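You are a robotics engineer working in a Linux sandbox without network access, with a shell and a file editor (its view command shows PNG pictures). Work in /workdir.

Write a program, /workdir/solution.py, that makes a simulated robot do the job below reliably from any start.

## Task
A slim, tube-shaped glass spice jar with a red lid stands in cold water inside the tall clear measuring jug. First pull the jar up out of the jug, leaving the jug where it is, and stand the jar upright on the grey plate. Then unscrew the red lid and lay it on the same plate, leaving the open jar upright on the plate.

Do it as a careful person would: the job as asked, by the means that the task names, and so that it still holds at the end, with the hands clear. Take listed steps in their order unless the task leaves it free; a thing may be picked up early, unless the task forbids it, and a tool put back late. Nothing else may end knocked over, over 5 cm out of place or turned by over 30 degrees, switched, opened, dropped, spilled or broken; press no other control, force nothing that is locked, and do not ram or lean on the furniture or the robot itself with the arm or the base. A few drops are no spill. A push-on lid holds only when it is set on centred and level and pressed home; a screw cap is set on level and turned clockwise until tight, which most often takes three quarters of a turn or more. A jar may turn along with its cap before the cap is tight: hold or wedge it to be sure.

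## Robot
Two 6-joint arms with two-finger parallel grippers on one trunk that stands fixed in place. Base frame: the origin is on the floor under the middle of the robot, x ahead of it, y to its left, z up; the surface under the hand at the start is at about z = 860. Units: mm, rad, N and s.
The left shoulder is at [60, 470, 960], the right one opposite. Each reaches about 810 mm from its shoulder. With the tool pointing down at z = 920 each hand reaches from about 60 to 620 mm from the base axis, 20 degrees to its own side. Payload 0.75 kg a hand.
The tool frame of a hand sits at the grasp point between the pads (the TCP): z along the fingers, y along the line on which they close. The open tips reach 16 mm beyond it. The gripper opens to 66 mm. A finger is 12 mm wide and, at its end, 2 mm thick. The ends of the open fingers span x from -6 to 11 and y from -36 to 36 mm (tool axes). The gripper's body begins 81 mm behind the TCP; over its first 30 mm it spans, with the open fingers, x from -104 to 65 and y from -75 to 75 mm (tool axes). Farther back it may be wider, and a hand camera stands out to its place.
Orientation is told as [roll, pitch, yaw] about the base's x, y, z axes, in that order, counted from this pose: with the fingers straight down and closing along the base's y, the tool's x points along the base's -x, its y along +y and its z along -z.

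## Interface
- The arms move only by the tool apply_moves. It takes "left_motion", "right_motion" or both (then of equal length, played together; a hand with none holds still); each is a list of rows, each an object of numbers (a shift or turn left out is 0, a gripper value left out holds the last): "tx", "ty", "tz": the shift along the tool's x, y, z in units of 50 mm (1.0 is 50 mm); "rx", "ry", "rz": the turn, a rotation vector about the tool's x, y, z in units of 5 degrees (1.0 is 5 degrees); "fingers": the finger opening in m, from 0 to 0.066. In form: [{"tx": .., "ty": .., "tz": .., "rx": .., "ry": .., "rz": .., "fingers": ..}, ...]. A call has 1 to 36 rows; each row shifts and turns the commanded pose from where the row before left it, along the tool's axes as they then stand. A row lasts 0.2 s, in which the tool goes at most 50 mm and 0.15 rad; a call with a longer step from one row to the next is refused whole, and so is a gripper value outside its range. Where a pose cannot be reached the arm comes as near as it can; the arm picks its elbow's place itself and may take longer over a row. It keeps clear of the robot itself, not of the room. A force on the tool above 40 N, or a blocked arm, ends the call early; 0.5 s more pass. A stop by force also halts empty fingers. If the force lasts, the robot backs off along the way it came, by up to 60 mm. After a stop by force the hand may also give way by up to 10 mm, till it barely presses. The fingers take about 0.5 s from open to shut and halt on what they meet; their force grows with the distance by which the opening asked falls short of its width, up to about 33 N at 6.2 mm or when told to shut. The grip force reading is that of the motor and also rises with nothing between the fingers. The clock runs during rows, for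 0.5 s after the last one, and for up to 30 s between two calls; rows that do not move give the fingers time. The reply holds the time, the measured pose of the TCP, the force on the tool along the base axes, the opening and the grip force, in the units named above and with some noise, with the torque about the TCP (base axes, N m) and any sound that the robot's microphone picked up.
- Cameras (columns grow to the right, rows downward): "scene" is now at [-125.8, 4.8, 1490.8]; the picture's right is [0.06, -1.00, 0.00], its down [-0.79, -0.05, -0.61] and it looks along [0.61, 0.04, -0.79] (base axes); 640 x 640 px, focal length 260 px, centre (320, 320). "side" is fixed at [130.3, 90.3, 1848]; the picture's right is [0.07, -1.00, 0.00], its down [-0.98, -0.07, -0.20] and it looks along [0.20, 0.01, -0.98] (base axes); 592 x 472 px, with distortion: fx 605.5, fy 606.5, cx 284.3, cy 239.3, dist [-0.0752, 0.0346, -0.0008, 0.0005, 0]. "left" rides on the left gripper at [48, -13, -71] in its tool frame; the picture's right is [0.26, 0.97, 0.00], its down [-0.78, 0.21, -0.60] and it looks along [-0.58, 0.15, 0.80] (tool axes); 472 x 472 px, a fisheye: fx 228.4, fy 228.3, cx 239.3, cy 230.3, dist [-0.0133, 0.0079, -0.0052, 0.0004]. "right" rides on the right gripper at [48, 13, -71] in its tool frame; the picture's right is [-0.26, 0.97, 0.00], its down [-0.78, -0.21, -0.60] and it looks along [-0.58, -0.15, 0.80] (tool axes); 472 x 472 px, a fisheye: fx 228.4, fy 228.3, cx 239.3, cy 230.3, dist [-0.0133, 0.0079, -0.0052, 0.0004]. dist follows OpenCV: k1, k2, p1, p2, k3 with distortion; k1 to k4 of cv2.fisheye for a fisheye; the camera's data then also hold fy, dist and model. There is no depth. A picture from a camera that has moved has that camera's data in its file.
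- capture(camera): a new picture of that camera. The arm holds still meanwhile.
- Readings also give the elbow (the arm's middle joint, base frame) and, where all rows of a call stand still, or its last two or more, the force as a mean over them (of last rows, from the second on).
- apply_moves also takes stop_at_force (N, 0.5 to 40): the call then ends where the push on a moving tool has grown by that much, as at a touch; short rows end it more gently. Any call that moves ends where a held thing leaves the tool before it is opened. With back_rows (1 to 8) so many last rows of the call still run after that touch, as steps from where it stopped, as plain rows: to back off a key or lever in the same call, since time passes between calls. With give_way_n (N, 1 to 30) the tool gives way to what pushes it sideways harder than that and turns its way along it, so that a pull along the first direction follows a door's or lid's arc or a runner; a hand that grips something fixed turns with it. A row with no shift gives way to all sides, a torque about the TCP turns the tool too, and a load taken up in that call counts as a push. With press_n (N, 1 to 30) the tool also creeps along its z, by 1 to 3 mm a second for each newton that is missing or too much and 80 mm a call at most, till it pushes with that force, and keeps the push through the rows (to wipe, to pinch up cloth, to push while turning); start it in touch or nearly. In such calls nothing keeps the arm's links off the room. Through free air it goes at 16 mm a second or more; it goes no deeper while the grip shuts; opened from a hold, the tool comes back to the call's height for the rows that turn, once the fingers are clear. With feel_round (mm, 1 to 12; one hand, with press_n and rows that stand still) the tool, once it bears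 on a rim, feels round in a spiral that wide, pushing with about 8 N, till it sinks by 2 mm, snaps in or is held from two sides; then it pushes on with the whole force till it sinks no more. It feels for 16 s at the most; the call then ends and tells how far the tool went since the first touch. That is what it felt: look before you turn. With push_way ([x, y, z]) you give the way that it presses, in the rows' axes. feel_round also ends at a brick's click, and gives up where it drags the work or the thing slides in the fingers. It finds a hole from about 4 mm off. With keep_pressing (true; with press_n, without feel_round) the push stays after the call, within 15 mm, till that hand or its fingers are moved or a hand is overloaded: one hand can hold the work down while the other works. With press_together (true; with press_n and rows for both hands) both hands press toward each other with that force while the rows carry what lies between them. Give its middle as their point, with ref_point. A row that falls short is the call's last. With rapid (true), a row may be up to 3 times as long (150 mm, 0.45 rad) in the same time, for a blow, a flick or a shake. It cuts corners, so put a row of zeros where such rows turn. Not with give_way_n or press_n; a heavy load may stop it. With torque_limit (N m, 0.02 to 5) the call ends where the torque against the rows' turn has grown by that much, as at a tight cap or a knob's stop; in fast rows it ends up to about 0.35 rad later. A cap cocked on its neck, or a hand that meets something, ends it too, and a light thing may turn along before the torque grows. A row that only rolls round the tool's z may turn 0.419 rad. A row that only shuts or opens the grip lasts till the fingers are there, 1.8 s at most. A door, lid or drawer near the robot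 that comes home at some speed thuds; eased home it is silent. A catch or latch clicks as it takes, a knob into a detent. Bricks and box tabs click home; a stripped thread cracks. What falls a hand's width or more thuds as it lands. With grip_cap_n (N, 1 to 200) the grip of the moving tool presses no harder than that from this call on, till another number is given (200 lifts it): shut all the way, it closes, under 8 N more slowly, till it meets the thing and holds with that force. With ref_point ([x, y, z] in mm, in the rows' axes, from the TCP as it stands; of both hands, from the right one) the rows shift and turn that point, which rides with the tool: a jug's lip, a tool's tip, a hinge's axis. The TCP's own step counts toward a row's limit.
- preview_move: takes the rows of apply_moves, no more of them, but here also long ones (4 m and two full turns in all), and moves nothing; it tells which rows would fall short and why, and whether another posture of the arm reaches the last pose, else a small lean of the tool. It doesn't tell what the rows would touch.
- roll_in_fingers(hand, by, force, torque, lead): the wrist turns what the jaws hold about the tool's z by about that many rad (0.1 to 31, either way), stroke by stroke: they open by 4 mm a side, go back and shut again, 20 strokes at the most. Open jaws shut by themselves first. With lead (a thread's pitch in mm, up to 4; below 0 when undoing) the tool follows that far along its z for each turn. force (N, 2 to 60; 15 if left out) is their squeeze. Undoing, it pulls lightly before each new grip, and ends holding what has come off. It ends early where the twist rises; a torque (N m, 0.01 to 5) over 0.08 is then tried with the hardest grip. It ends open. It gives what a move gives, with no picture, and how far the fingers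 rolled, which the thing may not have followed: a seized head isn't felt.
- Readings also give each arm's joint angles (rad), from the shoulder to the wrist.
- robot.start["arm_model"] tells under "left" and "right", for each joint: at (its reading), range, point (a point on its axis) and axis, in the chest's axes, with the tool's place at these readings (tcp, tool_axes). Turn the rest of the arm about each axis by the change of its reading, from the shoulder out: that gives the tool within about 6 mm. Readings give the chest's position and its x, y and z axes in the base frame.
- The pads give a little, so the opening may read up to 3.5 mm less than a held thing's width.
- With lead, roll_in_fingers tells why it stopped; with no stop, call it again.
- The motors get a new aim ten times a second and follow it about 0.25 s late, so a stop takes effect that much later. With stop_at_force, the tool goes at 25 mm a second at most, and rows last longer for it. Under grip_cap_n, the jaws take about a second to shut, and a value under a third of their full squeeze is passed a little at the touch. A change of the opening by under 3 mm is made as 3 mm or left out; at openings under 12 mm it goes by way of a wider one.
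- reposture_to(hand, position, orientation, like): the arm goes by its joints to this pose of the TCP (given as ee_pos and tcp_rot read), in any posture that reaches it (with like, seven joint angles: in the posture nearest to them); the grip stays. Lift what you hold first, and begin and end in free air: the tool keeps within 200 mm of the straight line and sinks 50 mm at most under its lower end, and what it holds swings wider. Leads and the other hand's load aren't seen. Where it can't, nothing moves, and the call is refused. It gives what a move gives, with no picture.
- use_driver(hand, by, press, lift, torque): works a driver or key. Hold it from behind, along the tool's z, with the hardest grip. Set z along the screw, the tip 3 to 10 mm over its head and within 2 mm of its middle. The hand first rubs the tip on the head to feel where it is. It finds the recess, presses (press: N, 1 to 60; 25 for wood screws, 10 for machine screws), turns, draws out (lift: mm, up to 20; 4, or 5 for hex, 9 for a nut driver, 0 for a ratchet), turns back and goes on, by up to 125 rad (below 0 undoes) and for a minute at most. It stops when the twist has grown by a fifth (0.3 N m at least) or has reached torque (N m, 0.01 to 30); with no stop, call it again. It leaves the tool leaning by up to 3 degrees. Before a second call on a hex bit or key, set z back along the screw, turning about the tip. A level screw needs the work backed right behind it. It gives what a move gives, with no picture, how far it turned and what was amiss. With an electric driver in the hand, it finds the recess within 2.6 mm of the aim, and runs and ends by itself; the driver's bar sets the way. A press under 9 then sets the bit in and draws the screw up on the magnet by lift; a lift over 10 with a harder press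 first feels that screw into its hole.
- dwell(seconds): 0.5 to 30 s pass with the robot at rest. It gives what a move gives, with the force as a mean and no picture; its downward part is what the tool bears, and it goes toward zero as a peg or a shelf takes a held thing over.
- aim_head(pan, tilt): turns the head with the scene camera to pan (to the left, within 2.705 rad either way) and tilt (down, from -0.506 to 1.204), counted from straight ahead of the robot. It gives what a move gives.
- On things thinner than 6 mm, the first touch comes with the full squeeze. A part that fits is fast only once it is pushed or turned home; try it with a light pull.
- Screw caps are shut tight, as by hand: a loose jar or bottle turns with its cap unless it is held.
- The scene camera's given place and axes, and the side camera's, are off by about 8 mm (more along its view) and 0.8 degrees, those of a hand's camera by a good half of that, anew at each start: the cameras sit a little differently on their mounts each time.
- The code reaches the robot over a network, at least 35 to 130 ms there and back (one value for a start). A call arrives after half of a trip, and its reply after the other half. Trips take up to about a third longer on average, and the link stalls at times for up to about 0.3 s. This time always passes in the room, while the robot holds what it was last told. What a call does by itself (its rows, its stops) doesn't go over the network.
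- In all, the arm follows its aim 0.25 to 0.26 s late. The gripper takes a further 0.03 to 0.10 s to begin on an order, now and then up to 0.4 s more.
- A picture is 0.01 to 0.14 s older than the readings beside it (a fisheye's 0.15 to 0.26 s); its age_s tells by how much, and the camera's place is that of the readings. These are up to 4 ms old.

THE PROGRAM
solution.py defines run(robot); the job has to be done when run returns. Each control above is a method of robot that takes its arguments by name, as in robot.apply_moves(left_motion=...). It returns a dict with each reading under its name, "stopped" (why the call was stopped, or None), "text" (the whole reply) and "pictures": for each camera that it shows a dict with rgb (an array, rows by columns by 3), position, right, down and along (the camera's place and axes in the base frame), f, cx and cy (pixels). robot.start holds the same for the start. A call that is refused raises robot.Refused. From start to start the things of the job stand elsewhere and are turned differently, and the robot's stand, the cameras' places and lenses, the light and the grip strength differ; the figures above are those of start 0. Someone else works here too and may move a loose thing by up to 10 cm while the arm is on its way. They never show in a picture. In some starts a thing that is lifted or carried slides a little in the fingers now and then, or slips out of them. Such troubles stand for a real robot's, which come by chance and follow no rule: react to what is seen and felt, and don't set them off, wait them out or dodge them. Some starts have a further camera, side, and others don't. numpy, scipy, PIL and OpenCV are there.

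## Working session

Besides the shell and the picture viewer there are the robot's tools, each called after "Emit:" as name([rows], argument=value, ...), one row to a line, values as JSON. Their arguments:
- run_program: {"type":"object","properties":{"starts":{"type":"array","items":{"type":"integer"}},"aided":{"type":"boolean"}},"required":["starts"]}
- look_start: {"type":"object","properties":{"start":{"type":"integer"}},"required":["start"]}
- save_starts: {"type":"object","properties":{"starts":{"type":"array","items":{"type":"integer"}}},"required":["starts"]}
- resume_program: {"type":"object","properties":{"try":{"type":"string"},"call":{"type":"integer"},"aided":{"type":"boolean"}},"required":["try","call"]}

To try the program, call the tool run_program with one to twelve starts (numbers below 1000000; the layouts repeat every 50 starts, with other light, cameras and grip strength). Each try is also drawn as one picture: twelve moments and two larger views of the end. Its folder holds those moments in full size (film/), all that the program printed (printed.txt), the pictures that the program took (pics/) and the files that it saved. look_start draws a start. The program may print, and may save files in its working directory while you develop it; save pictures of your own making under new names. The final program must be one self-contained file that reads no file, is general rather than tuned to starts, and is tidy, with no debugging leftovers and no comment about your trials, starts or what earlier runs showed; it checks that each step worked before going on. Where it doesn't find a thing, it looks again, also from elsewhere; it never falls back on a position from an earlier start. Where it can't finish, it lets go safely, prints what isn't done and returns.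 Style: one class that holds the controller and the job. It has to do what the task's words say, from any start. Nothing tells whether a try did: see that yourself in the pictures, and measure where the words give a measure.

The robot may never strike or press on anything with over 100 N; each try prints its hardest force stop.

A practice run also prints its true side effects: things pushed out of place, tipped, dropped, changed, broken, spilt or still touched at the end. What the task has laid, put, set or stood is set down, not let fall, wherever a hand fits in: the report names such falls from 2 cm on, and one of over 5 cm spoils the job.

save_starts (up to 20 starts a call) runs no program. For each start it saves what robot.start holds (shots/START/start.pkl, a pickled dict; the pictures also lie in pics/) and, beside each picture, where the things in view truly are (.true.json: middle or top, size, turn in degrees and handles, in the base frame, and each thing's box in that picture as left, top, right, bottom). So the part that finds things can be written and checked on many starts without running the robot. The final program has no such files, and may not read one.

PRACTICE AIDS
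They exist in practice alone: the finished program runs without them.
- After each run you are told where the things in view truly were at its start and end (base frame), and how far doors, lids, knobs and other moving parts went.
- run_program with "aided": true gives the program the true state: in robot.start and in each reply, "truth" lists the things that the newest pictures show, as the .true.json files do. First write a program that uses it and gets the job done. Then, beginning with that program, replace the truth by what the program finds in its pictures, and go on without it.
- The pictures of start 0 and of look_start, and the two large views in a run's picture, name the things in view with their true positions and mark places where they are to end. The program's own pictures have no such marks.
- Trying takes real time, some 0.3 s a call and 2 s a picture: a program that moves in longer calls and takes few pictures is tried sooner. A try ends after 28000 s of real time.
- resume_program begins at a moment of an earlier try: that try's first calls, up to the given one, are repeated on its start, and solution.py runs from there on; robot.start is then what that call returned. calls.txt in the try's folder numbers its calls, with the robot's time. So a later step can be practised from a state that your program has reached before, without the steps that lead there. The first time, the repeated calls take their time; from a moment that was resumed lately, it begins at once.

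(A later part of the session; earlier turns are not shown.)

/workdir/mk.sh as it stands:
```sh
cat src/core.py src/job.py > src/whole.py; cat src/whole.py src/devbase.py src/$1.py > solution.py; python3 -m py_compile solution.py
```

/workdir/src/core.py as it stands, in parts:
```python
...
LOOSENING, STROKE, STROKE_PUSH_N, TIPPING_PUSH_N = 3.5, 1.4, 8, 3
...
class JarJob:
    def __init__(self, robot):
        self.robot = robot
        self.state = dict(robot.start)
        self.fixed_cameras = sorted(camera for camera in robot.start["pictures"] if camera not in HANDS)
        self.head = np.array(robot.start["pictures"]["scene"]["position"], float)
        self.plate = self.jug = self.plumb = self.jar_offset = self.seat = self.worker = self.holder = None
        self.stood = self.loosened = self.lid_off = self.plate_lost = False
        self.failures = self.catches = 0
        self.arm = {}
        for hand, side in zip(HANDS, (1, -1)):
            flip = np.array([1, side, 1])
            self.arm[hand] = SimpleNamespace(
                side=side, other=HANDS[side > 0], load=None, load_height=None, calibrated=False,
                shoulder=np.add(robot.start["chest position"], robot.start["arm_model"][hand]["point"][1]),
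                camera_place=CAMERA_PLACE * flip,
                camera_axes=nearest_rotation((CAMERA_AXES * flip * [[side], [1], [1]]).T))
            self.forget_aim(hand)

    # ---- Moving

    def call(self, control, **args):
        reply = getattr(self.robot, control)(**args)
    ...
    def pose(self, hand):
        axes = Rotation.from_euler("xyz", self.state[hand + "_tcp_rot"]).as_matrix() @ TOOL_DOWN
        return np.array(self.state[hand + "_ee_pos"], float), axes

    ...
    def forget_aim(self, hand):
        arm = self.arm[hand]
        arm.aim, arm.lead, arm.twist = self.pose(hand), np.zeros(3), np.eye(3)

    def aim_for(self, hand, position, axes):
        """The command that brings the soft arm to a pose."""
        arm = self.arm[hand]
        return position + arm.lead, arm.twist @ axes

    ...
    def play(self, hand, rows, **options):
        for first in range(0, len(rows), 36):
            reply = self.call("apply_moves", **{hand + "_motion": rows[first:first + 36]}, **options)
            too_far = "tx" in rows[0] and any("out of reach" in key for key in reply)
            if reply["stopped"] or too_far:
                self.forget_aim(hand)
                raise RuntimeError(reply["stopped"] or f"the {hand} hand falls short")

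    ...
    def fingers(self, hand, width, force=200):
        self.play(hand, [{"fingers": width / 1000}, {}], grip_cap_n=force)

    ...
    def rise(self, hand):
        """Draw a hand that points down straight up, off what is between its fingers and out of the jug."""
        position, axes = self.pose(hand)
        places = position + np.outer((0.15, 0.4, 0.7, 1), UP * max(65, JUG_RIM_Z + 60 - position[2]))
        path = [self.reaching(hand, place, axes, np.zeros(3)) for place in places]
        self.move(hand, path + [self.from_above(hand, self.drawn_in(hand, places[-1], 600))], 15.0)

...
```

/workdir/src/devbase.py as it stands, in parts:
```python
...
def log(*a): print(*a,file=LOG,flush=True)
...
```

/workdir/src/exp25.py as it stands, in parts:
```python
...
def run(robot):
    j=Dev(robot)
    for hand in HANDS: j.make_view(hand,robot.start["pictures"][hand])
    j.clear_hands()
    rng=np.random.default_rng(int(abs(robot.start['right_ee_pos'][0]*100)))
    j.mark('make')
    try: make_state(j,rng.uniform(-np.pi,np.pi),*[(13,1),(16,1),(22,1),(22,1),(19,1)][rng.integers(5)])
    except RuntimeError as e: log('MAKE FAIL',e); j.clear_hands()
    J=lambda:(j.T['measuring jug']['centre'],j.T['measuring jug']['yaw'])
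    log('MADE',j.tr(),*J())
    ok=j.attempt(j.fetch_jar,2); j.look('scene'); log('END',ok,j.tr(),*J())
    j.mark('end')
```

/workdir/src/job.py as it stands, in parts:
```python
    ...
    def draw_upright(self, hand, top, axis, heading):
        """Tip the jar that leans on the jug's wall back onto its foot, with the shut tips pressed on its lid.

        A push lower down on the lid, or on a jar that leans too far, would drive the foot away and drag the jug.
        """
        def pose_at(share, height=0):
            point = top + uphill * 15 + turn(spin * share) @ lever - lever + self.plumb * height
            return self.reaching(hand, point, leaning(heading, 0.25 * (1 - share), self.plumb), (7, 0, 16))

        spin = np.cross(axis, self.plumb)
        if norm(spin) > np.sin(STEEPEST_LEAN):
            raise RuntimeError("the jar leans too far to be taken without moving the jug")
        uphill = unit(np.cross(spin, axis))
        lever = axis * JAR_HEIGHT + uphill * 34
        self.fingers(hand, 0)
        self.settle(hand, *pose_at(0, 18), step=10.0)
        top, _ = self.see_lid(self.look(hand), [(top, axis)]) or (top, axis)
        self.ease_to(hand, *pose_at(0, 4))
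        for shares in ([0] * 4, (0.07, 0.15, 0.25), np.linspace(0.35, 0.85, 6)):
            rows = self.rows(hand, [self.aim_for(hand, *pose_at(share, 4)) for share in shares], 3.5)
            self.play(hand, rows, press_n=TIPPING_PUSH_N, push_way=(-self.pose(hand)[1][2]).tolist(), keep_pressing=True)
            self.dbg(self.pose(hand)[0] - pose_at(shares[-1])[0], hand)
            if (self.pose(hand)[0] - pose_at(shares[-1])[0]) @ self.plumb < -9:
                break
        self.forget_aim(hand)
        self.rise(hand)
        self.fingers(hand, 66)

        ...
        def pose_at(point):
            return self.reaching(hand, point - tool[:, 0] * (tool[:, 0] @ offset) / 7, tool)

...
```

Emit:
run_program(starts=[5132,5133,5138,5182,5111,5123], aided=true)

```text
start 5132: the program ran to its end; ended at 127 s after 83 calls; force stops 0; side effects: saffron jar/cap is still touched; picture: runs/084_start5132/film.png
truly, at the start (base frame, mm): saffron jar middle [440.0, 118.0, 914.0], turned -90.0 degrees; side plate middle [416.0, -208.0, 870.0], turned 124.0 degrees; lid middle [440.0, 118.0, 958.0], turned -90.0 degrees; measuring jug middle [455.0, 118.0, 932.0], turned 0.0 degrees; utensil drawer middle [513.0, 110.0, 742.0], slid to 0.0 (shut 0.0, open 340.0); dish of chopped pistachios middle [650.0, 250.0, 875.0], turned -90.0 degrees; pestle middle [630.0, 418.0, 879.0], turned -82.0 degrees
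truly, at the end (base frame, mm): saffron jar middle [424.0, 129.0, 1075.0], turned 106.0 degrees; side plate middle [416.0, -208.0, 870.0], turned 124.0 degrees; lid middle [419.0, 134.0, 1119.0], turned 106.0 degrees; measuring jug middle [452.0, 123.0, 932.0], turned -3.0 degrees; dish of chopped pistachios middle [650.0, 250.0, 875.0], turned -90.0 degrees; utensil drawer middle [513.0, 110.0, 742.0], slid to 0.0 (shut 0.0, open 340.0); pinch bowl middle [713.0, 39.0, 881.0], turned -90.0 degrees; pestle middle [630.0, 418.0, 879.0], turned -82.0 degrees; ramekin of semolina middle [770.0, 260.0, 883.0], turned -90.0 degrees
truly, parts that move: utensil drawer slides from 0 (shut) to 340 (open) mm: 0 at the start, 0 to 0 on the way, 0 at the end

start 5133: the program ran to its end; ended at 206 s after 126 calls; force stops 0; side effects: saffron jar/cap is still touched; picture: runs/084_start5133/film.png
truly, at the start (base frame, mm): saffron jar middle [440.0, 153.0, 914.0], turned -90.0 degrees; side plate middle [399.0, -61.0, 870.0], turned 133.0 degrees; lid middle [440.0, 153.0, 958.0], turned -90.0 degrees; measuring jug middle [455.0, 153.0, 932.0], turned 0.0 degrees; dish of chopped pistachios middle [650.0, 300.0, 875.0], turned -90.0 degrees; utensil drawer middle [513.0, 160.0, 742.0], slid to 0.0 (shut 0.0, open 340.0); pestle middle [630.0, 453.0, 879.0], turned -82.0 degrees; pinch bowl middle [713.0, 89.0, 881.0], turned -90.0 degrees
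truly, at the end (base frame, mm): saffron jar middle [432.0, 164.0, 1071.0], turned 63.0 degrees; side plate middle [399.0, -61.0, 870.0], turned 133.0 degrees; lid middle [427.0, 166.0, 1115.0], turned 63.0 degrees; measuring jug middle [455.0, 156.0, 932.0], turned -1.0 degrees; dish of chopped pistachios middle [650.0, 300.0, 875.0], turned -90.0 degrees; pinch bowl middle [713.0, 89.0, 881.0], turned -90.0 degrees; utensil drawer middle [513.0, 160.0, 742.0], slid to 0.0 (shut 0.0, open 340.0); pestle middle [630.0, 453.0, 879.0], turned -82.0 degrees; fluted ramekin middle [787.0, 120.0, 879.0], turned -90.0 degrees; ramekin of semolina middle [770.0, 310.0, 883.0], turned -90.0 degrees
truly, parts that move: utensil drawer slides from 0 (shut) to 340 (open) mm: 0 at the start, 0 to 0 on the way, 0 at the end
Trouble in fetch_jar: stopped in row 8 (left hand): the held thing left the tool; the commanded pose is now the measured one

start 5138: the program ran to its end; ended at 109 s after 71 calls; force stops 0; side effects: saffron jar tipped; picture: runs/084_start5138/film.png
truly, at the start (base frame, mm): saffron jar middle [440.0, 116.0, 914.0], turned -90.0 degrees; side plate middle [426.0, -213.0, 870.0], turned -103.0 degrees; lid middle [440.0, 116.0, 958.0], turned -90.0 degrees; measuring jug middle [455.0, 116.0, 932.0], turned 0.0 degrees; dish of chopped pistachios middle [650.0, 250.0, 875.0], turned -90.0 degrees; pestle middle [630.0, 416.0, 879.0], turned -82.0 degrees; utensil drawer middle [513.0, 110.0, 742.0], slid to 0.0 (shut 0.0, open 340.0)
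truly, at the end (base frame, mm): saffron jar middle [440.0, 114.0, 911.0], turned -71.0 degrees; side plate middle [426.0, -213.0, 870.0], turned -103.0 degrees; lid middle [455.0, 142.0, 942.0], turned -71.0 degrees; measuring jug middle [452.0, 116.0, 932.0], turned 2.0 degrees; pestle middle [630.0, 416.0, 879.0], turned -82.0 degrees
truly, parts that move: utensil drawer slides from 0 (shut) to 340 (open) mm: 0 at the start, 0 to 0 on the way, 0 at the end
Trouble in fetch_jar: the jar leans too far to be taken without moving the jug
Trouble in fetch_jar: the jar is not seen in the jug

start 5182: the program ran to its end; ended at 127 s after 84 calls; force stops 0; side effects: saffron jar/cap is still touched; picture: runs/084_start5182/film.png
truly, at the start (base frame, mm): saffron jar middle [440.0, 118.0, 914.0], turned -90.0 degrees; side plate middle [416.0, -208.0, 870.0], turned 125.0 degrees; lid middle [440.0, 118.0, 958.0], turned -90.0 degrees; measuring jug middle [455.0, 118.0, 932.0], turned 0.0 degrees; utensil drawer middle [513.0, 110.0, 742.0], slid to 0.0 (shut 0.0, open 340.0); dish of chopped pistachios middle [650.0, 250.0, 875.0], turned -90.0 degrees; pestle middle [630.0, 418.0, 879.0], turned -82.0 degrees
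truly, at the end (base frame, mm): saffron jar middle [440.0, 119.0, 1065.0], turned -144.0 degrees; side plate middle [416.0, -208.0, 870.0], turned 125.0 degrees; lid middle [434.0, 126.0, 1108.0], turned -144.0 degrees; measuring jug middle [457.0, 118.0, 932.0], turned 1.0 degrees; dish of chopped pistachios middle [650.0, 250.0, 875.0], turned -90.0 degrees; pinch bowl middle [713.0, 39.0, 881.0], turned -90.0 degrees; utensil drawer middle [513.0, 110.0, 742.0], slid to 0.0 (shut 0.0, open 340.0); pestle middle [630.0, 418.0, 879.0], turned -82.0 degrees; fluted ramekin middle [787.0, 70.0, 879.0], turned -90.0 degrees; ramekin of semolina middle [770.0, 260.0, 883.0], turned -90.0 degrees
truly, parts that move: utensil drawer slides from 0 (shut) to 340 (open) mm: 0 at the start, 0 to 0 on the way, 0 at the end

start 5111: the program ran to its end; ended at 146 s after 88 calls; force stops 0; side effects: saffron jar/cap is still touched; picture: runs/084_start5111/film.png
truly, at the start (base frame, mm): saffron jar middle [440.0, 62.0, 914.0], turned -90.0 degrees; side plate middle [398.0, -212.0, 870.0], turned 110.0 degrees; lid middle [440.0, 62.0, 958.0], turned -90.0 degrees; measuring jug middle [455.0, 62.0, 932.0], turned 0.0 degrees; utensil drawer middle [513.0, 60.0, 742.0], slid to 0.0 (shut 0.0, open 340.0)
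truly, at the end (base frame, mm): saffron jar middle [431.0, 77.0, 1073.0], turned 173.0 degrees; side plate middle [398.0, -212.0, 870.0], turned 110.0 degrees; lid middle [425.0, 83.0, 1117.0], turned 173.0 degrees; measuring jug middle [452.0, 67.0, 932.0], turned -8.0 degrees; dish of chopped pistachios middle [650.0, 200.0, 875.0], turned -90.0 degrees; pinch bowl middle [713.0, -11.0, 881.0], turned -90.0 degrees; utensil drawer middle [513.0, 60.0, 742.0], slid to 0.0 (shut 0.0, open 340.0); pestle middle [630.0, 362.0, 879.0], turned -82.0 degrees; ramekin of semolina middle [770.0, 210.0, 883.0], turned -90.0 degrees; fluted ramekin middle [787.0, 20.0, 879.0], turned -90.0 degrees
truly, parts that move: utensil drawer slides from 0 (shut) to 340 (open) mm: 0 at the start, 0 to 0 on the way, 0 at the end

start 5123: the program ran to its end; ended at 196 s after 122 calls; force stops 0; side effects: saffron jar/cap is still touched; picture: runs/084_start5123/film.png
truly, at the start (base frame, mm): saffron jar middle [440.0, 65.0, 914.0], turned -90.0 degrees; side plate middle [387.0, -154.0, 870.0], turned -170.0 degrees; lid middle [440.0, 65.0, 958.0], turned -90.0 degrees; measuring jug middle [455.0, 65.0, 932.0], turned 0.0 degrees; utensil drawer middle [513.0, 60.0, 742.0], slid to 0.0 (shut 0.0, open 340.0); dish of chopped pistachios middle [650.0, 200.0, 875.0], turned -90.0 degrees
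truly, at the end (base frame, mm): saffron jar middle [411.0, 67.0, 1072.0], turned -5.0 degrees; side plate middle [387.0, -154.0, 870.0], turned -170.0 degrees; lid middle [405.0, 79.0, 1115.0], turned -5.0 degrees; measuring jug middle [441.0, 64.0, 932.0], turned 7.0 degrees; dish of chopped pistachios middle [650.0, 200.0, 875.0], turned -90.0 degrees; utensil drawer middle [513.0, 60.0, 742.0], slid to 0.0 (shut 0.0, open 340.0); pinch bowl middle [713.0, -11.0, 881.0], turned -90.0 degrees; pestle middle [630.0, 365.0, 879.0], turned -82.0 degrees
truly, parts that move: utensil drawer slides from 0 (shut) to 340 (open) mm: 0 at the start, 0 to 0 on the way, 0 at the end
Trouble in fetch_jar: stopped in row 8 (left hand): the held thing left the tool; the commanded pose is now the measured one
```

```bash
cd /workdir && cat > tools/lean2.sh <<'EOF'
for d in runs/$1_start*; do echo "== $d"; grep -h "MAKE\|MADE\|WAY\|DRAW\|UNFIN\|STOP\|^END" $d/log.txt | sed 's/rel 0 //; s/ y-\?[0-9]* | jar \[[0-9 ]*\] t[0-9]* y-\?[0-9]*//; s/op [0-9.]* [0-9.]*//; s/  */ /g' | cut -c1-110 | head -24; done
EOF
sh tools/lean2.sh 084
```

```text
== runs/084_start5111
MAKE angle -81 19 1
MADE lid [418 45 954] t29 [452.0, 67.0, 932.0] -8.0
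 WAY offset [-21. -22.5] tool x [43. 33.9] z [ -8.7 -15.9]
 DRAW [414.1 38.4 957.9] tilt 28 lid [418 45 954] t29
 DRAW [ 0.3 -0.5 3.6] lid [418 45 954] t29 [452.0, 67.0, 932.0]
 DRAW [-5.5 -4.5 3.3] lid [422 48 955] t26 [452.0, 67.0, 932.0]
 DRAW [1.3 1. 5. ] lid [450 69 959] t5 [452.0, 67.0, 932.0]
 DRAWN lid [456 75 958] t0 [452.0, 67.0, 932.0] -8.0
 WAY offset [19.5 6. ] tool x [-51.5 -22.5] z [13.6 1.4]
END True lid [ 425 83 1117] t11 [452.0, 67.0, 932.0] -8.0
== runs/084_start5123
MAKE angle 79 19 1
MADE lid [455 75 956] t25 [440.0, 64.0, 932.0] 7.0
 WAY offset [31.5 10.5] tool x [-50.6 -16.4] z [20.4 6.6]
 DRAW [458.4 73.4 964.3] tilt 25 lid [455 75 956] t25
 DRAW [ 0.3 -3.3 3.2] lid [456 71 956] t25 [441.0, 64.0, 932.0]
 DRAW [ 2.4 -0.4 3.7] lid [448 70 958] t21 [441.0, 64.0, 932.0]
 DRAW [-4.8 -4.9 3.2] lid [419 56 959] t2 [441.0, 64.0, 932.0]
 DRAWN lid [418 53 958] t0 [441.0, 64.0, 932.0] 7.0
 WAY offset [-7.5 -7.5] tool x [48. 31.3] z [ 3.1 -5.5]
 STOP 90 stopped in row 8 (left hand): the held thing left the tool; the commanded pose is now the measured on
UNFINISHED fetch_jar RuntimeError('stopped in row 8 (left hand): the held thing left the tool; the commanded p
 WAY offset [ -4.5 -12. ] tool x [31.9 47.6] z [ 4.7 -7.1]
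END True lid [ 405 79 1115] t17 [441.0, 64.0, 932.0] 7.0
== runs/084_start5132
MAKE angle -23 22 1
MADE lid [447 93 953] t31 [454.0, 123.0, 932.0] -1.0
 WAY offset [ 3. -34.5] tool x [-6.1 55.2] z [ 1.9 -13.9]
 DRAW [449.3 94.4 956.6] tilt 31 lid [447 93 953] t31
 DRAW [-0. -0.3 3.5] lid [447 93 953] t31 [454.0, 123.0, 932.0]
 DRAW [-0.9 -6.9 2.2] lid [441 98 955] t28 [454.0, 123.0, 932.0]
 DRAW [-0.5 -2. 4. ] lid [429 128 960] t8 [454.0, 123.0, 932.0]
 DRAWN lid [428 141 958] t0 [454.0, 123.0, 932.0] -1.0
 WAY offset [-10.5 18. ] tool x [ 22.7 -51.9] z [-2.3 8.2]
END True lid [ 419 134 1119] t9 [452.0, 123.0, 932.0] -3.0
== runs/084_start5133
MAKE angle -14 16 1
MADE lid [457 130 954] t29 [455.0, 156.0, 932.0] -1.0
 WAY offset [ 18. -25.5] tool x [-33.2 43.1] z [ 10.3 -14.9]
 DRAW [456.8 120.8 962.8] tilt 28 lid [457 130 954] t29
 DRAW [-1.3 0.5 3.7] lid [457 130 954] t29 [455.0, 156.0, 932.0]
 DRAW [-1.5 -3.8 3.2] lid [451 135 956] t24 [455.0, 156.0, 932.0]
 DRAW [-3.9 -0.1 3.2] lid [434 161 959] t6 [455.0, 156.0, 932.0]
 DRAWN lid [431 170 958] t0 [455.0, 156.0, 932.0] -1.0
 WAY offset [-9. 15.] tool x [ 24.1 -51.8] z [-2.4 3.7]
 STOP 89 stopped in row 8 (left hand): the held thing left the tool; the commanded pose is now the measured on
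UNFINISHED fetch_jar RuntimeError('stopped in row 8 (left hand): the held thing left the tool; the commanded p
 WAY offset [-16.5 6. ] tool x [ 54.8 -15.8] z [-5.5 0.1]
END True lid [ 427 166 1115] t7 [455.0, 156.0, 932.0] -1.0
== runs/084_start5138
MAKE angle 92 16 1
MADE lid [455 142 942] t46 [452.0, 116.0, 932.0] 2.0
 WAY offset [21. 24.] tool x [-32.4 -42.5] z [14.7 14.7]
 DRAW [461.3 141.6 945.9] tilt 47 lid [455 142 942] t46
UNFINISHED fetch_jar RuntimeError('the jar leans too far to be taken without moving the jug') draw_upright < d
UNFINISHED fetch_jar RuntimeError('the jar is not seen in the jug') look_into_jug < upright_in_jug < pull_out 
END False lid [455 142 942] t46 [452.0, 116.0, 932.0] 2.0
== runs/084_start5182
MAKE angle -105 16 1
MADE lid [418 99 955] t28 [457.0, 118.0, 932.0] 1.0
 WAY offset [-24. -16.5] tool x [43.6 34. ] z [-13.5 -7.4]
 DRAW [415.1 103.9 959.6] tilt 27 lid [418 99 955] t28
 DRAW [ 0.7 -1.9 3.7] lid [418 98 955] t28 [457.0, 118.0, 932.0]
 DRAW [-4.3 -5.7 3.3] lid [423 100 956] t25 [457.0, 118.0, 932.0]
 DRAW [1.6 0.6 4.2] lid [450 120 959] t5 [457.0, 118.0, 932.0]
 DRAWN lid [458 122 958] t0 [457.0, 118.0, 932.0] 1.0
 WAY offset [16.5 4.5] tool x [-54.6 -16.1] z [5.5 4.6]
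END True lid [ 434 126 1108] t12 [457.0, 118.0, 932.0] 1.0
```

```bash
cd /workdir && cp src/job.py src/job_v15.py && cp src/core.py src/core_v15.py && sh mk.sh exp22
```

```text
(no output)
```

Emit:
resume_program(try="077_start45", call=32, aided=true)

```text
start 45: the program ran to its end; ended at 218 s after 118 calls; force stops 0; side effects: none; picture: runs/085_start45/film.png
truly, at the start (base frame, mm): saffron jar middle [440.0, 125.0, 914.0], turned -90.0 degrees; side plate middle [427.0, -177.0, 870.0], turned -64.0 degrees; lid middle [440.0, 125.0, 958.0], turned -90.0 degrees; measuring jug middle [455.0, 125.0, 932.0], turned 0.0 degrees; utensil drawer middle [513.0, 110.0, 742.0], slid to 0.0 (shut 0.0, open 340.0); dish of chopped pistachios middle [650.0, 250.0, 875.0], turned -90.0 degrees
truly, at the end (base frame, mm): saffron jar middle [435.0, -173.0, 916.0], turned -14.0 degrees; side plate middle [427.0, -177.0, 870.0], turned -64.0 degrees; lid middle [435.0, -173.0, 961.0], turned -14.0 degrees; measuring jug middle [454.0, 128.0, 932.0], turned 1.0 degrees; mixing bowl middle [750.0, -150.0, 919.0], turned -90.0 degrees; pinch bowl middle [713.0, 39.0, 881.0], turned -90.0 degrees; spatula middle [680.0, -435.0, 864.0], turned -8.0 degrees; pestle middle [630.0, 425.0, 879.0], turned -82.0 degrees
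truly, parts that move: utensil drawer slides from 0 (shut) to 340 (open) mm: 0 at the start, 0 to 0 on the way, 0 at the end; linen drawer slides from 0 (shut) to 340 (open) mm: 0 at the start, 0 to 0 on the way, 0 at the end
Trouble in stand_jar: stopped in row 15 (left hand): the held thing left the tool; the commanded pose is now the measured one
```

```bash
cd /workdir && sh tools/lean2.sh 085
```

```text
== runs/085_start45
 WAY offset [ 27. -13.5] tool x [-50. 22.8] z [15.5 -5.5]
 DRAW [473.1 107.1 959.4] tilt 27 lid [468 110 954] t30
 DRAW [ 0.5 -1.4 3.7] lid [468 110 954] t30 [455.0, 125.0, 932.0]
 DRAW [ 1.1 -4.8 3.6] lid [460 113 956] t25 [455.0, 125.0, 932.0]
 DRAW [-1.4 -4.1 5.2] lid [438 130 960] t8 [455.0, 125.0, 932.0]
 DRAWN lid [430 141 958] t0 [455.0, 125.0, 932.0] 0.0
 WAY offset [-10.5 16.5] tool x [ 22.4 -52.2] z [-2.3 6.8]
 STOP 115 stopped in row 15 (left hand): the held thing left the tool; the commanded pose is now the measured 
UNFINISHED stand_jar RuntimeError('stopped in row 15 (left hand): the held thing left the tool; the commanded 
 WAY offset [-22.5 12. ] tool x [ 53.5 -16.6] z [-10.9 4.9]
END lid [ 435 -173 961] t0 y-14 | jar [ 435 -173 916] t0 y-14 [454.0, 128.0, 932.0]
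```

View /workdir/runs/085_start45/film.png

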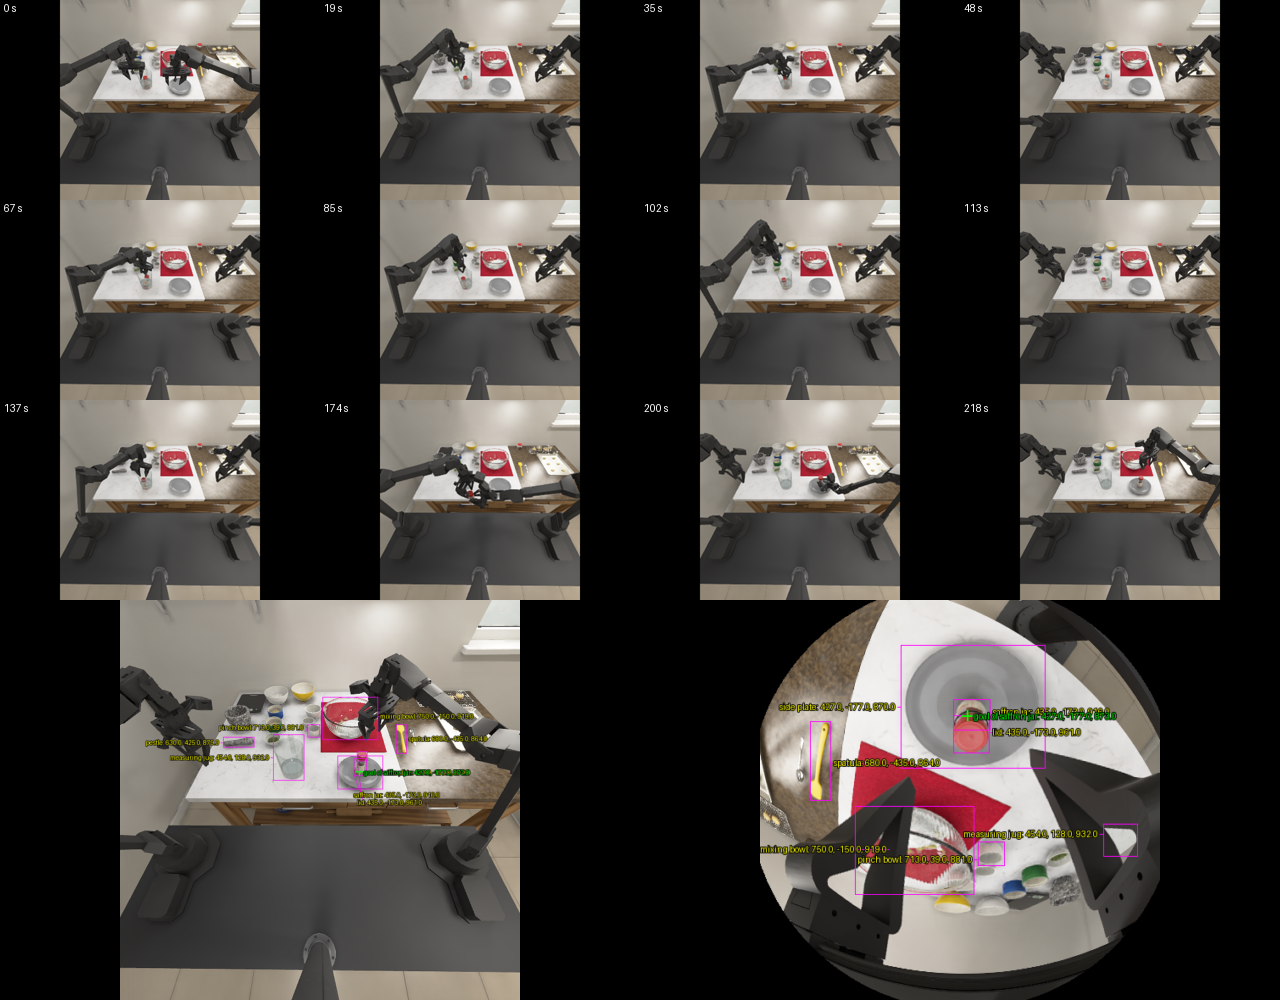

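```bash
cd /workdir && for d in runs/085_start45 runs/084_start5133 runs/084_start5123 runs/084_start5132; do echo "== $d"; awk '/DRAWN/{f=1} f' $d/log.txt | grep -A4 "^   ease" | cut -c1-230 | head -11; done
```

```text
== runs/085_start45
   ease l [430.1 141.1 967.8] [-1.   0.1  0.1] lead [-1.1 -2.6  9.3]
   grip left 97.4 [429.  141.2 967.7] z [ -2.3   7.1 -56.8] F [2.7, -2.1, 7.4] T [-0.1, 0.15, -0.01] op 37.6 32.9 rel 0 lid [429 141 959] t1 y-72 | jar [429 141 914] t1 y-72
  look #15 left rel 0 lid [429 141 959] t1 y-72 | jar [429 141 914] t1 y-72
     red left [430.1 139.2 964. ] [-0.  -1.5] -> [429.6 139.4 966.2] [-0.  -1.5] 0.85
     red left [425.8 146.5 957.9] [-0.  -1.5] -> [429.6 139.4 966.2] [-0.  -1.5] 0.85
--
   ease l [418.  136.4 968.7] [-1.2 -1.2  2.8] [-1.1 -1.1 -0.1] lead [-0.8  1.7 -9.8]
   grip left 142.6 [417.  135.6 968.3] z [-10.7   4.7 -56.1] F [-3.4, 1.4, 5.9] T [0.17, 0.07, -0.02] op 37.3 32.9 rel 0 lid [415 137 959] t2 y-68 | jar [416 137 914] t2 y-68
  look #24 left rel 0 lid [415 137 959] t2 y-68 | jar [416 137 914] t2 y-68
     red left [416.5 134.5 966.4] [-0.  -1.5] -> [416.5 135.4 967. ] [-0.  -1.5] 0.95
     red left [410.2 132.9 959.3] [-0.  -1.5] -> [416.5 135.4 967. ] [-0.  -1.5] 0.95
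== runs/084_start5133
   ease l [428.3 166.6 968.6] [-1.   0.7 -0.9] lead [-0.6 -0.9  8.1]
   grip left 136.6 [427.3 167.3 967.5] z [ -2.6   4.  -57.1] F [7.2, -5.6, 11.0] T [0.25, 0.5, 0.01] op 37.4 32.7 rel 0 lid [430 169 959] t1 y-89 | jar [431 170 914] t1 y-89
  look #23 left rel 0 lid [430 169 959] t1 y-89 | jar [431 170 914] t1 y-89
     red left [428.  164.8 965.5] [0.  1.5] -> [427.9 165.6 966.8] [-0.   1.5] 0.95
     red left [423.8 169.4 958.3] [0.  1.5] -> [427.9 165.6 966.8] [-0.   1.5] 0.95
--
   ease l [419.5 157.5 969.6] [-0.1 -0.1  3.9] [ 0.8 -0.2  1. ] lead [ -1.4  -0.  -10.8]
   grip left 195.1 [420.  157.5 969.9] z [ -5.4  -0.1 -57. ] F [-2.5, 1.5, 7.0] T [-0.02, 0.03, 0.05] op 37.4 32.5 rel 0 lid [422 161 958] t0 y-92 | jar [423 161 914] t0 y-92
  look #32 left rel 0 lid [422 161 958] t0 y-92 | jar [423 161 914] t0 y-92
     red left [419.8 157.2 967.2] [-0.   1.5] -> [420.6 157.  968. ] [0.  1.5] 0.98
     red left [414.2 154.  959.5] [-0.   1.5] -> [420.5 157.  968. ] [0.  1.5] 0.95
== runs/084_start5123
   ease l [415.4  46.1 968.5] [-0.9 -0.1  2.6] [-0.4 -0.9  0.6] lead [-4.6 -4.7  4.8]
   grip left 142.2 [415.   44.9 968.9] z [  3.5  -6.  -56.9] F [-14.7, 18.0, 1.5] T [-0.51, -0.32, -0.02] op 39.1 33.1 rel 0 lid [420  51 959] t1 y-82 | jar [419  52 914] t1 y-82
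  look #24 left rel 0 lid [420  51 959] t1 y-82 | jar [419  52 914] t1 y-82
     red left [418.5  44.3 967.1] [-4.5 -1.5] -> [418.2  45.1 967.2] [-4.5 -1.5] 0.91
     red left [415.3  39.1 959.3] [-4.5 -1.5] -> [418.2  45.1 967.2] [-4.5 -1.5] 0.88
--
   ease l [420.1  41.8 968.6] [-2.  -1.3  0.8] [-0.4  0.2 -0.9] lead [ 0.6  1.2 -0.2]
   grip left 187.4 [419.8  42.1 967.5] z [  4.5  -7.  -56.7] F [-8.9, 8.7, 0.1] T [0.05, -0.03, 0.05] op 38.9 33.7 rel 0 lid [423  49 959] t1 y-80 | jar [423  49 914] t1 y-80
  look #33 left rel 0 lid [423  49 959] t1 y-80 | jar [423  49 914] t1 y-80
     red left [421.1  42.6 966.1] [-4.5 -1.5] -> [421.5  43.1 966.8] [-4.5 -1.5] 0.83
     red left [421.   35.6 959.5] [-4.5 -1.5] -> [421.5  43.  966.7] [-4.5 -1.5] 0.85
== runs/084_start5132
   ease l [429.3 145.5 970.3] [ 0.4 -0.4 -2.3] lead [ 1.  -0.6 -0.2]
   grip left 116.8 [428.3 145.8 968.1] z [ -2.8   8.7 -56.6] F [-10.2, 9.5, -0.6] T [-0.28, -0.14, -0.04] op 37.7 33.0 rel 0 lid [426 143 959] t1 y-98 | jar [426 143 914] t1 y-98
  look #23 left rel 0 lid [426 143 959] t1 y-98 | jar [426 143 914] t1 y-98
     red left [427.9 145.5 968.6] [ 0. -3.] -> [427.7 146.2 968.8] [ 0. -3.] 0.97
     red left [425.2 150.7 961.3] [ 0. -3.] -> [427.6 146.3 968.8] [ 0. -3.] 0.97
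```

```bash
cd /workdir && python3 - <<'EOF'
s=open('src/job.py').read()
old=s[s.index("        for shares in ([0] * 4"):s.index("        self.forget_aim(hand)\n        self.rise(hand)\n        self.fingers(hand, 66)\n\n    def upright_in_jug")]
new='''        for shares in ([0] * 4, (0.07, 0.15, 0.25), np.linspace(0.35, 0.85, 6)):
            rows = self.rows(hand, [self.aim_for(hand, *pose_at(share, 4)) for share in shares], 3.5)
            down = -self.pose(hand)[1][2]
            self.play(hand, rows, press_n=TIPPING_PUSH_N, push_way=down.tolist(), keep_pressing=True)
            sunk = (pose_at(shares[-1])[0] - self.pose(hand)[0]) @ self.plumb
            if sunk > 7:
                break
'''
s=s.replace(old,new)
open('src/job.py','w').write(s)
e=open('src/exp25.py').read()
e=e.replace("rng.uniform(-np.pi,np.pi)","np.pi+rng.uniform(-1.1,1.1)").replace("[(13,1),(16,1),(22,1),(22,1),(19,1)]","[(10,1),(13,1),(16,1),(19,1),(22,1)]")
open('src/exp26.py','w').write(e)
EOF
sh mk.sh exp26; awk 'length>120{print FILENAME": "FNR}' src/core.py src/job.py; sed -n '/def draw_upright/,/def grip_body/p' src/job.py
```

```text
    def draw_upright(self, hand, top, axis, heading):
        """Tip the jar that leans on the jug's wall back onto its foot, with the shut tips pressed on its lid.

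        A push lower down on the lid, or on a jar that leans too far, would drive the foot away and drag the jug.
        """
        def pose_at(share, height=0):
            point = top + uphill * 15 + turn(spin * share) @ lever - lever + self.plumb * height
            return self.reaching(hand, point, leaning(heading, 0.25 * (1 - share), self.plumb), (7, 0, 16))

        spin = np.cross(axis, self.plumb)
        if norm(spin) > np.sin(STEEPEST_LEAN):
            raise RuntimeError("the jar leans too far to be taken without moving the jug")
        uphill = unit(np.cross(spin, axis))
        lever = axis * JAR_HEIGHT + uphill * 34
        self.fingers(hand, 0)
        self.settle(hand, *pose_at(0, 18), step=10.0)
        top, _ = self.see_lid(self.look(hand), [(top, axis)]) or (top, axis)
        self.ease_to(hand, *pose_at(0, 4))
        for shares in ([0] * 4, (0.07, 0.15, 0.25), np.linspace(0.35, 0.85, 6)):
            rows = self.rows(hand, [self.aim_for(hand, *pose_at(share, 4)) for share in shares], 3.5)
            down = -self.pose(hand)[1][2]
            self.play(hand, rows, press_n=TIPPING_PUSH_N, push_way=down.tolist(), keep_pressing=True)
            sunk = (pose_at(shares[-1])[0] - self.pose(hand)[0]) @ self.plumb
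            if sunk > 7:
                break
        self.forget_aim(hand)
        self.rise(hand)
        self.fingers(hand, 66)

    def upright_in_jug(self, hand, top):
        """The lid's top once the jar stands upright, its offset from the jug's middle and the tool's axes to take it.

        The lid's outline tells its tilt only to a camera that the jar leans away from.
        """
        for _ in range(4):
            top, offset = self.look_into_jug(hand, top)
            if norm(offset) < 6:
                return top, offset, leaning(self.outward(hand, top), JUG_LEAN, self.plumb)
            tool = self.way_into_jug(hand, top, offset)
            high = at_height(top, JUG_RIM_Z + 60)
            self.move(hand, [self.from_above(hand, high), self.reaching(hand, high, tool)])
            self.settle(hand, *self.reaching(hand, high - UP * 30, tool), within=4)
            guesses = [(top, unit(self.plumb + unit(offset) * slope)) for slope in (0, 0.45, 0.9)]
            seen = self.see_lid(self.look(hand), guesses, sway=0.2)
            if seen is None:
                raise RuntimeError("the lid is not where it was")
            if norm(offset) < 22 or (seen[1] - self.plumb) @ unit(offset) < 0.2:
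                return seen[0], offset, tool
            self.draw_upright(hand, *seen, np.cross(tool[:, 1], self.plumb))
            top = self.jug + self.plumb * JAR_HEIGHT
        raise RuntimeError("the jar keeps leaning on the jug's wall")

    def pull_out(self, hand, top):
        """Take the jar by its lid, with the fingers narrow and clear of the jug's wall, and lift it out."""
        def pose_at(point):
            return self.reaching(hand, point - tool[:, 0] * (tool[:, 0] @ offset) / 7, tool)

        top, offset, tool = self.upright_in_jug(hand, top)
        centred, near_wall = ((26, 3, 53), (20, 2, 48), (10, 2, 43)), ((62, 3, 46), (32, 2, 46), (23, 1.5, 46))
        top, axis = self.close_in(hand, top, [self.plumb], pose_at, centred if norm(offset) < 6 else near_wall)
        self.ease_to(hand, *pose_at(top + self.plumb * (2.5 + 5 * abs(tool[:, 0] @ self.plumb))))
        self.grip(hand, top, axis, widest=40.5)
        self.check_lid(hand)
        if self.arm[hand].load[0][2] > 7.5:
            self.arm[hand].load = None
            raise RuntimeError("the fingers have too little of the lid")
        self.lift(hand, unit(self.plumb - offset / 200))
        self.move(hand, [self.carrying(hand, self.foot(hand))])
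        self.check_lid(hand)

    def grip_body(self, hand, top, axis, pose_at):
```

Emit:
run_program(starts=[5201,5207,5214,5229,5240,5246], aided=true)

```text
start 5201: the program ran to its end; ended at 125 s after 81 calls; force stops 0; side effects: saffron jar/cap is still touched; picture: runs/086_start5201/film.png
truly, at the start (base frame, mm): saffron jar middle [440.0, 190.0, 914.0], turned -90.0 degrees; side plate middle [394.0, -65.0, 870.0], turned 68.0 degrees; lid middle [440.0, 190.0, 958.0], turned -90.0 degrees; measuring jug middle [455.0, 190.0, 932.0], turned 0.0 degrees; dish of chopped pistachios middle [650.0, 250.0, 875.0], turned -90.0 degrees; utensil drawer middle [513.0, 110.0, 742.0], slid to 0.0 (shut 0.0, open 340.0); pestle middle [630.0, 490.0, 879.0], turned -82.0 degrees
truly, at the end (base frame, mm): saffron jar middle [436.0, 198.0, 1073.0], turned -60.0 degrees; side plate middle [394.0, -65.0, 870.0], turned 68.0 degrees; lid middle [434.0, 197.0, 1117.0], turned -60.0 degrees; measuring jug middle [455.0, 190.0, 932.0], turned 0.0 degrees; dish of chopped pistachios middle [650.0, 250.0, 875.0], turned -90.0 degrees; utensil drawer middle [513.0, 110.0, 742.0], slid to 0.0 (shut 0.0, open 340.0); pinch bowl middle [713.0, 39.0, 881.0], turned -90.0 degrees; ramekin of semolina middle [770.0, 260.0, 883.0], turned -90.0 degrees; pestle middle [630.0, 490.0, 879.0], turned -82.0 degrees
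truly, parts that move: utensil drawer slides from 0 (shut) to 340 (open) mm: 0 at the start, 0 to 0 on the way, 0 at the end

start 5207: the program ran to its end; ended at 141 s after 85 calls; force stops 0; side effects: saffron jar/cap is still touched; picture: runs/086_start5207/film.png
truly, at the start (base frame, mm): saffron jar middle [440.0, 187.0, 914.0], turned -90.0 degrees; side plate middle [422.0, -123.0, 870.0], turned 96.0 degrees; lid middle [440.0, 187.0, 958.0], turned -90.0 degrees; measuring jug middle [455.0, 187.0, 932.0], turned 0.0 degrees; dish of chopped pistachios middle [650.0, 250.0, 875.0], turned -90.0 degrees; utensil drawer middle [513.0, 110.0, 742.0], slid to 0.0 (shut 0.0, open 340.0); pestle middle [630.0, 487.0, 879.0], turned -82.0 degrees
truly, at the end (base frame, mm): saffron jar middle [441.0, 186.0, 1081.0], turned -85.0 degrees; side plate middle [422.0, -123.0, 870.0], turned 96.0 degrees; lid middle [437.0, 190.0, 1125.0], turned -85.0 degrees; measuring jug middle [455.0, 187.0, 932.0], turned 0.0 degrees; dish of chopped pistachios middle [650.0, 250.0, 875.0], turned -90.0 degrees; pinch bowl middle [713.0, 39.0, 881.0], turned -90.0 degrees; utensil drawer middle [513.0, 110.0, 742.0], slid to 0.0 (shut 0.0, open 340.0); ramekin of semolina middle [770.0, 260.0, 883.0], turned -90.0 degrees; pestle middle [630.0, 487.0, 879.0], turned -82.0 degrees
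truly, parts that move: utensil drawer slides from 0 (shut) to 340 (open) mm: 0 at the start, 0 to 0 on the way, 0 at the end

start 5214: the program ran to its end; ended at 144 s after 88 calls; force stops 0; side effects: saffron jar tipped; picture: runs/086_start5214/film.png
truly, at the start (base frame, mm): saffron jar middle [490.0, 260.0, 914.0], turned -90.0 degrees; side plate middle [460.0, -139.0, 870.0], turned 96.0 degrees; lid middle [490.0, 260.0, 958.0], turned -90.0 degrees; measuring jug middle [505.0, 260.0, 932.0], turned 0.0 degrees; dish of chopped pistachios middle [700.0, 300.0, 875.0], turned -90.0 degrees; utensil drawer middle [563.0, 160.0, 742.0], slid to 0.0 (shut 0.0, open 340.0)
truly, at the end (base frame, mm): saffron jar middle [491.0, 242.0, 911.0], turned -110.0 degrees; side plate middle [460.0, -139.0, 870.0], turned 96.0 degrees; lid middle [481.0, 273.0, 942.0], turned -110.0 degrees; measuring jug middle [502.0, 244.0, 932.0], turned 8.0 degrees
truly, parts that move: utensil drawer slides from 0 (shut) to 340 (open) mm: 0 at the start, 0 to 0 on the way, 0 at the end
Trouble in fetch_jar: the jar leans too far to be taken without moving the jug
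Trouble in fetch_jar: the jar leans too far to be taken without moving the jug

start 5229: the program ran to its end; ended at 194 s after 120 calls; force stops 0; side effects: saffron jar/cap is still touched; picture: runs/086_start5229/film.png
truly, at the start (base frame, mm): saffron jar middle [440.0, 148.0, 914.0], turned -90.0 degrees; side plate middle [456.0, -95.0, 870.0], turned -91.0 degrees; lid middle [440.0, 148.0, 958.0], turned -90.0 degrees; measuring jug middle [455.0, 148.0, 932.0], turned 0.0 degrees; dish of chopped pistachios middle [650.0, 200.0, 875.0], turned -90.0 degrees; pestle middle [630.0, 448.0, 879.0], turned -82.0 degrees; utensil drawer middle [513.0, 60.0, 742.0], slid to 0.0 (shut 0.0, open 340.0)
truly, at the end (base frame, mm): saffron jar middle [449.0, 153.0, 1073.0], turned -135.0 degrees; side plate middle [456.0, -95.0, 870.0], turned -91.0 degrees; lid middle [446.0, 149.0, 1117.0], turned -135.0 degrees; measuring jug middle [454.0, 146.0, 932.0], turned 2.0 degrees; dish of chopped pistachios middle [650.0, 200.0, 875.0], turned -90.0 degrees; pinch bowl middle [713.0, -11.0, 881.0], turned -90.0 degrees; utensil drawer middle [513.0, 60.0, 742.0], slid to 0.0 (shut 0.0, open 340.0); ramekin of semolina middle [770.0, 210.0, 883.0], turned -90.0 degrees; pestle middle [630.0, 448.0, 879.0], turned -82.0 degrees; fluted ramekin middle [787.0, 20.0, 879.0], turned -90.0 degrees
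truly, parts that move: utensil drawer slides from 0 (shut) to 340 (open) mm: 0 at the start, 0 to 0 on the way, 0 at the end
Trouble in fetch_jar: stopped in row 13 (left hand): the held thing left the tool; the commanded pose is now the measured one

start 5240: the program ran to its end; ended at 138 s after 88 calls; force stops 0; side effects: saffron jar/cap is still touched; picture: runs/086_start5240/film.png
truly, at the start (base frame, mm): saffron jar middle [490.0, 201.0, 914.0], turned -90.0 degrees; side plate middle [473.0, -148.0, 870.0], turned -3.0 degrees; lid middle [490.0, 201.0, 958.0], turned -90.0 degrees; measuring jug middle [505.0, 201.0, 932.0], turned 0.0 degrees
truly, at the end (base frame, mm): saffron jar middle [479.0, 209.0, 1075.0], turned -93.0 degrees; side plate middle [473.0, -148.0, 870.0], turned -3.0 degrees; lid middle [474.0, 211.0, 1119.0], turned -93.0 degrees; measuring jug middle [505.0, 201.0, 932.0], turned -1.0 degrees; dish of chopped pistachios middle [700.0, 250.0, 875.0], turned -90.0 degrees; utensil drawer middle [563.0, 110.0, 742.0], slid to 0.0 (shut 0.0, open 340.0); pinch bowl middle [763.0, 39.0, 881.0], turned -90.0 degrees; pestle middle [680.0, 501.0, 879.0], turned -82.0 degrees; ramekin of semolina middle [820.0, 260.0, 883.0], turned -90.0 degrees
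truly, parts that move: utensil drawer slides from 0 (shut) to 340 (open) mm: 0 at the start, 0 to 0 on the way, 0 at the end

start 5246: the program ran to its end; ended at 79 s after 59 calls; force stops 0; side effects: saffron jar/cap is still touched; picture: runs/086_start5246/film.png
truly, at the start (base frame, mm): saffron jar middle [398.0, 200.0, 914.0], turned -90.0 degrees; side plate middle [390.0, -151.0, 870.0], turned -114.0 degrees; lid middle [398.0, 200.0, 958.0], turned -90.0 degrees; measuring jug middle [413.0, 200.0, 932.0], turned 0.0 degrees; dish of chopped pistachios middle [650.0, 300.0, 875.0], turned -90.0 degrees; pestle middle [588.0, 500.0, 879.0], turned -82.0 degrees; utensil drawer middle [513.0, 160.0, 742.0], slid to 0.0 (shut 0.0, open 340.0); ramekin of semolina middle [770.0, 310.0, 883.0], turned -90.0 degrees; pinch bowl middle [713.0, 89.0, 881.0], turned -90.0 degrees
truly, at the end (base frame, mm): saffron jar middle [404.0, 192.0, 1056.0], turned -93.0 degrees; side plate middle [390.0, -151.0, 870.0], turned -114.0 degrees; lid middle [402.0, 192.0, 1101.0], turned -93.0 degrees; measuring jug middle [413.0, 200.0, 932.0], turned 0.0 degrees; dish of chopped pistachios middle [650.0, 300.0, 875.0], turned -90.0 degrees; utensil drawer middle [513.0, 160.0, 742.0], slid to 0.0 (shut 0.0, open 340.0); pinch bowl middle [713.0, 89.0, 881.0], turned -90.0 degrees; pestle middle [588.0, 500.0, 879.0], turned -82.0 degrees
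truly, parts that move: utensil drawer slides from 0 (shut) to 340 (open) mm: 0 at the start, 0 to 0 on the way, 0 at the end
```

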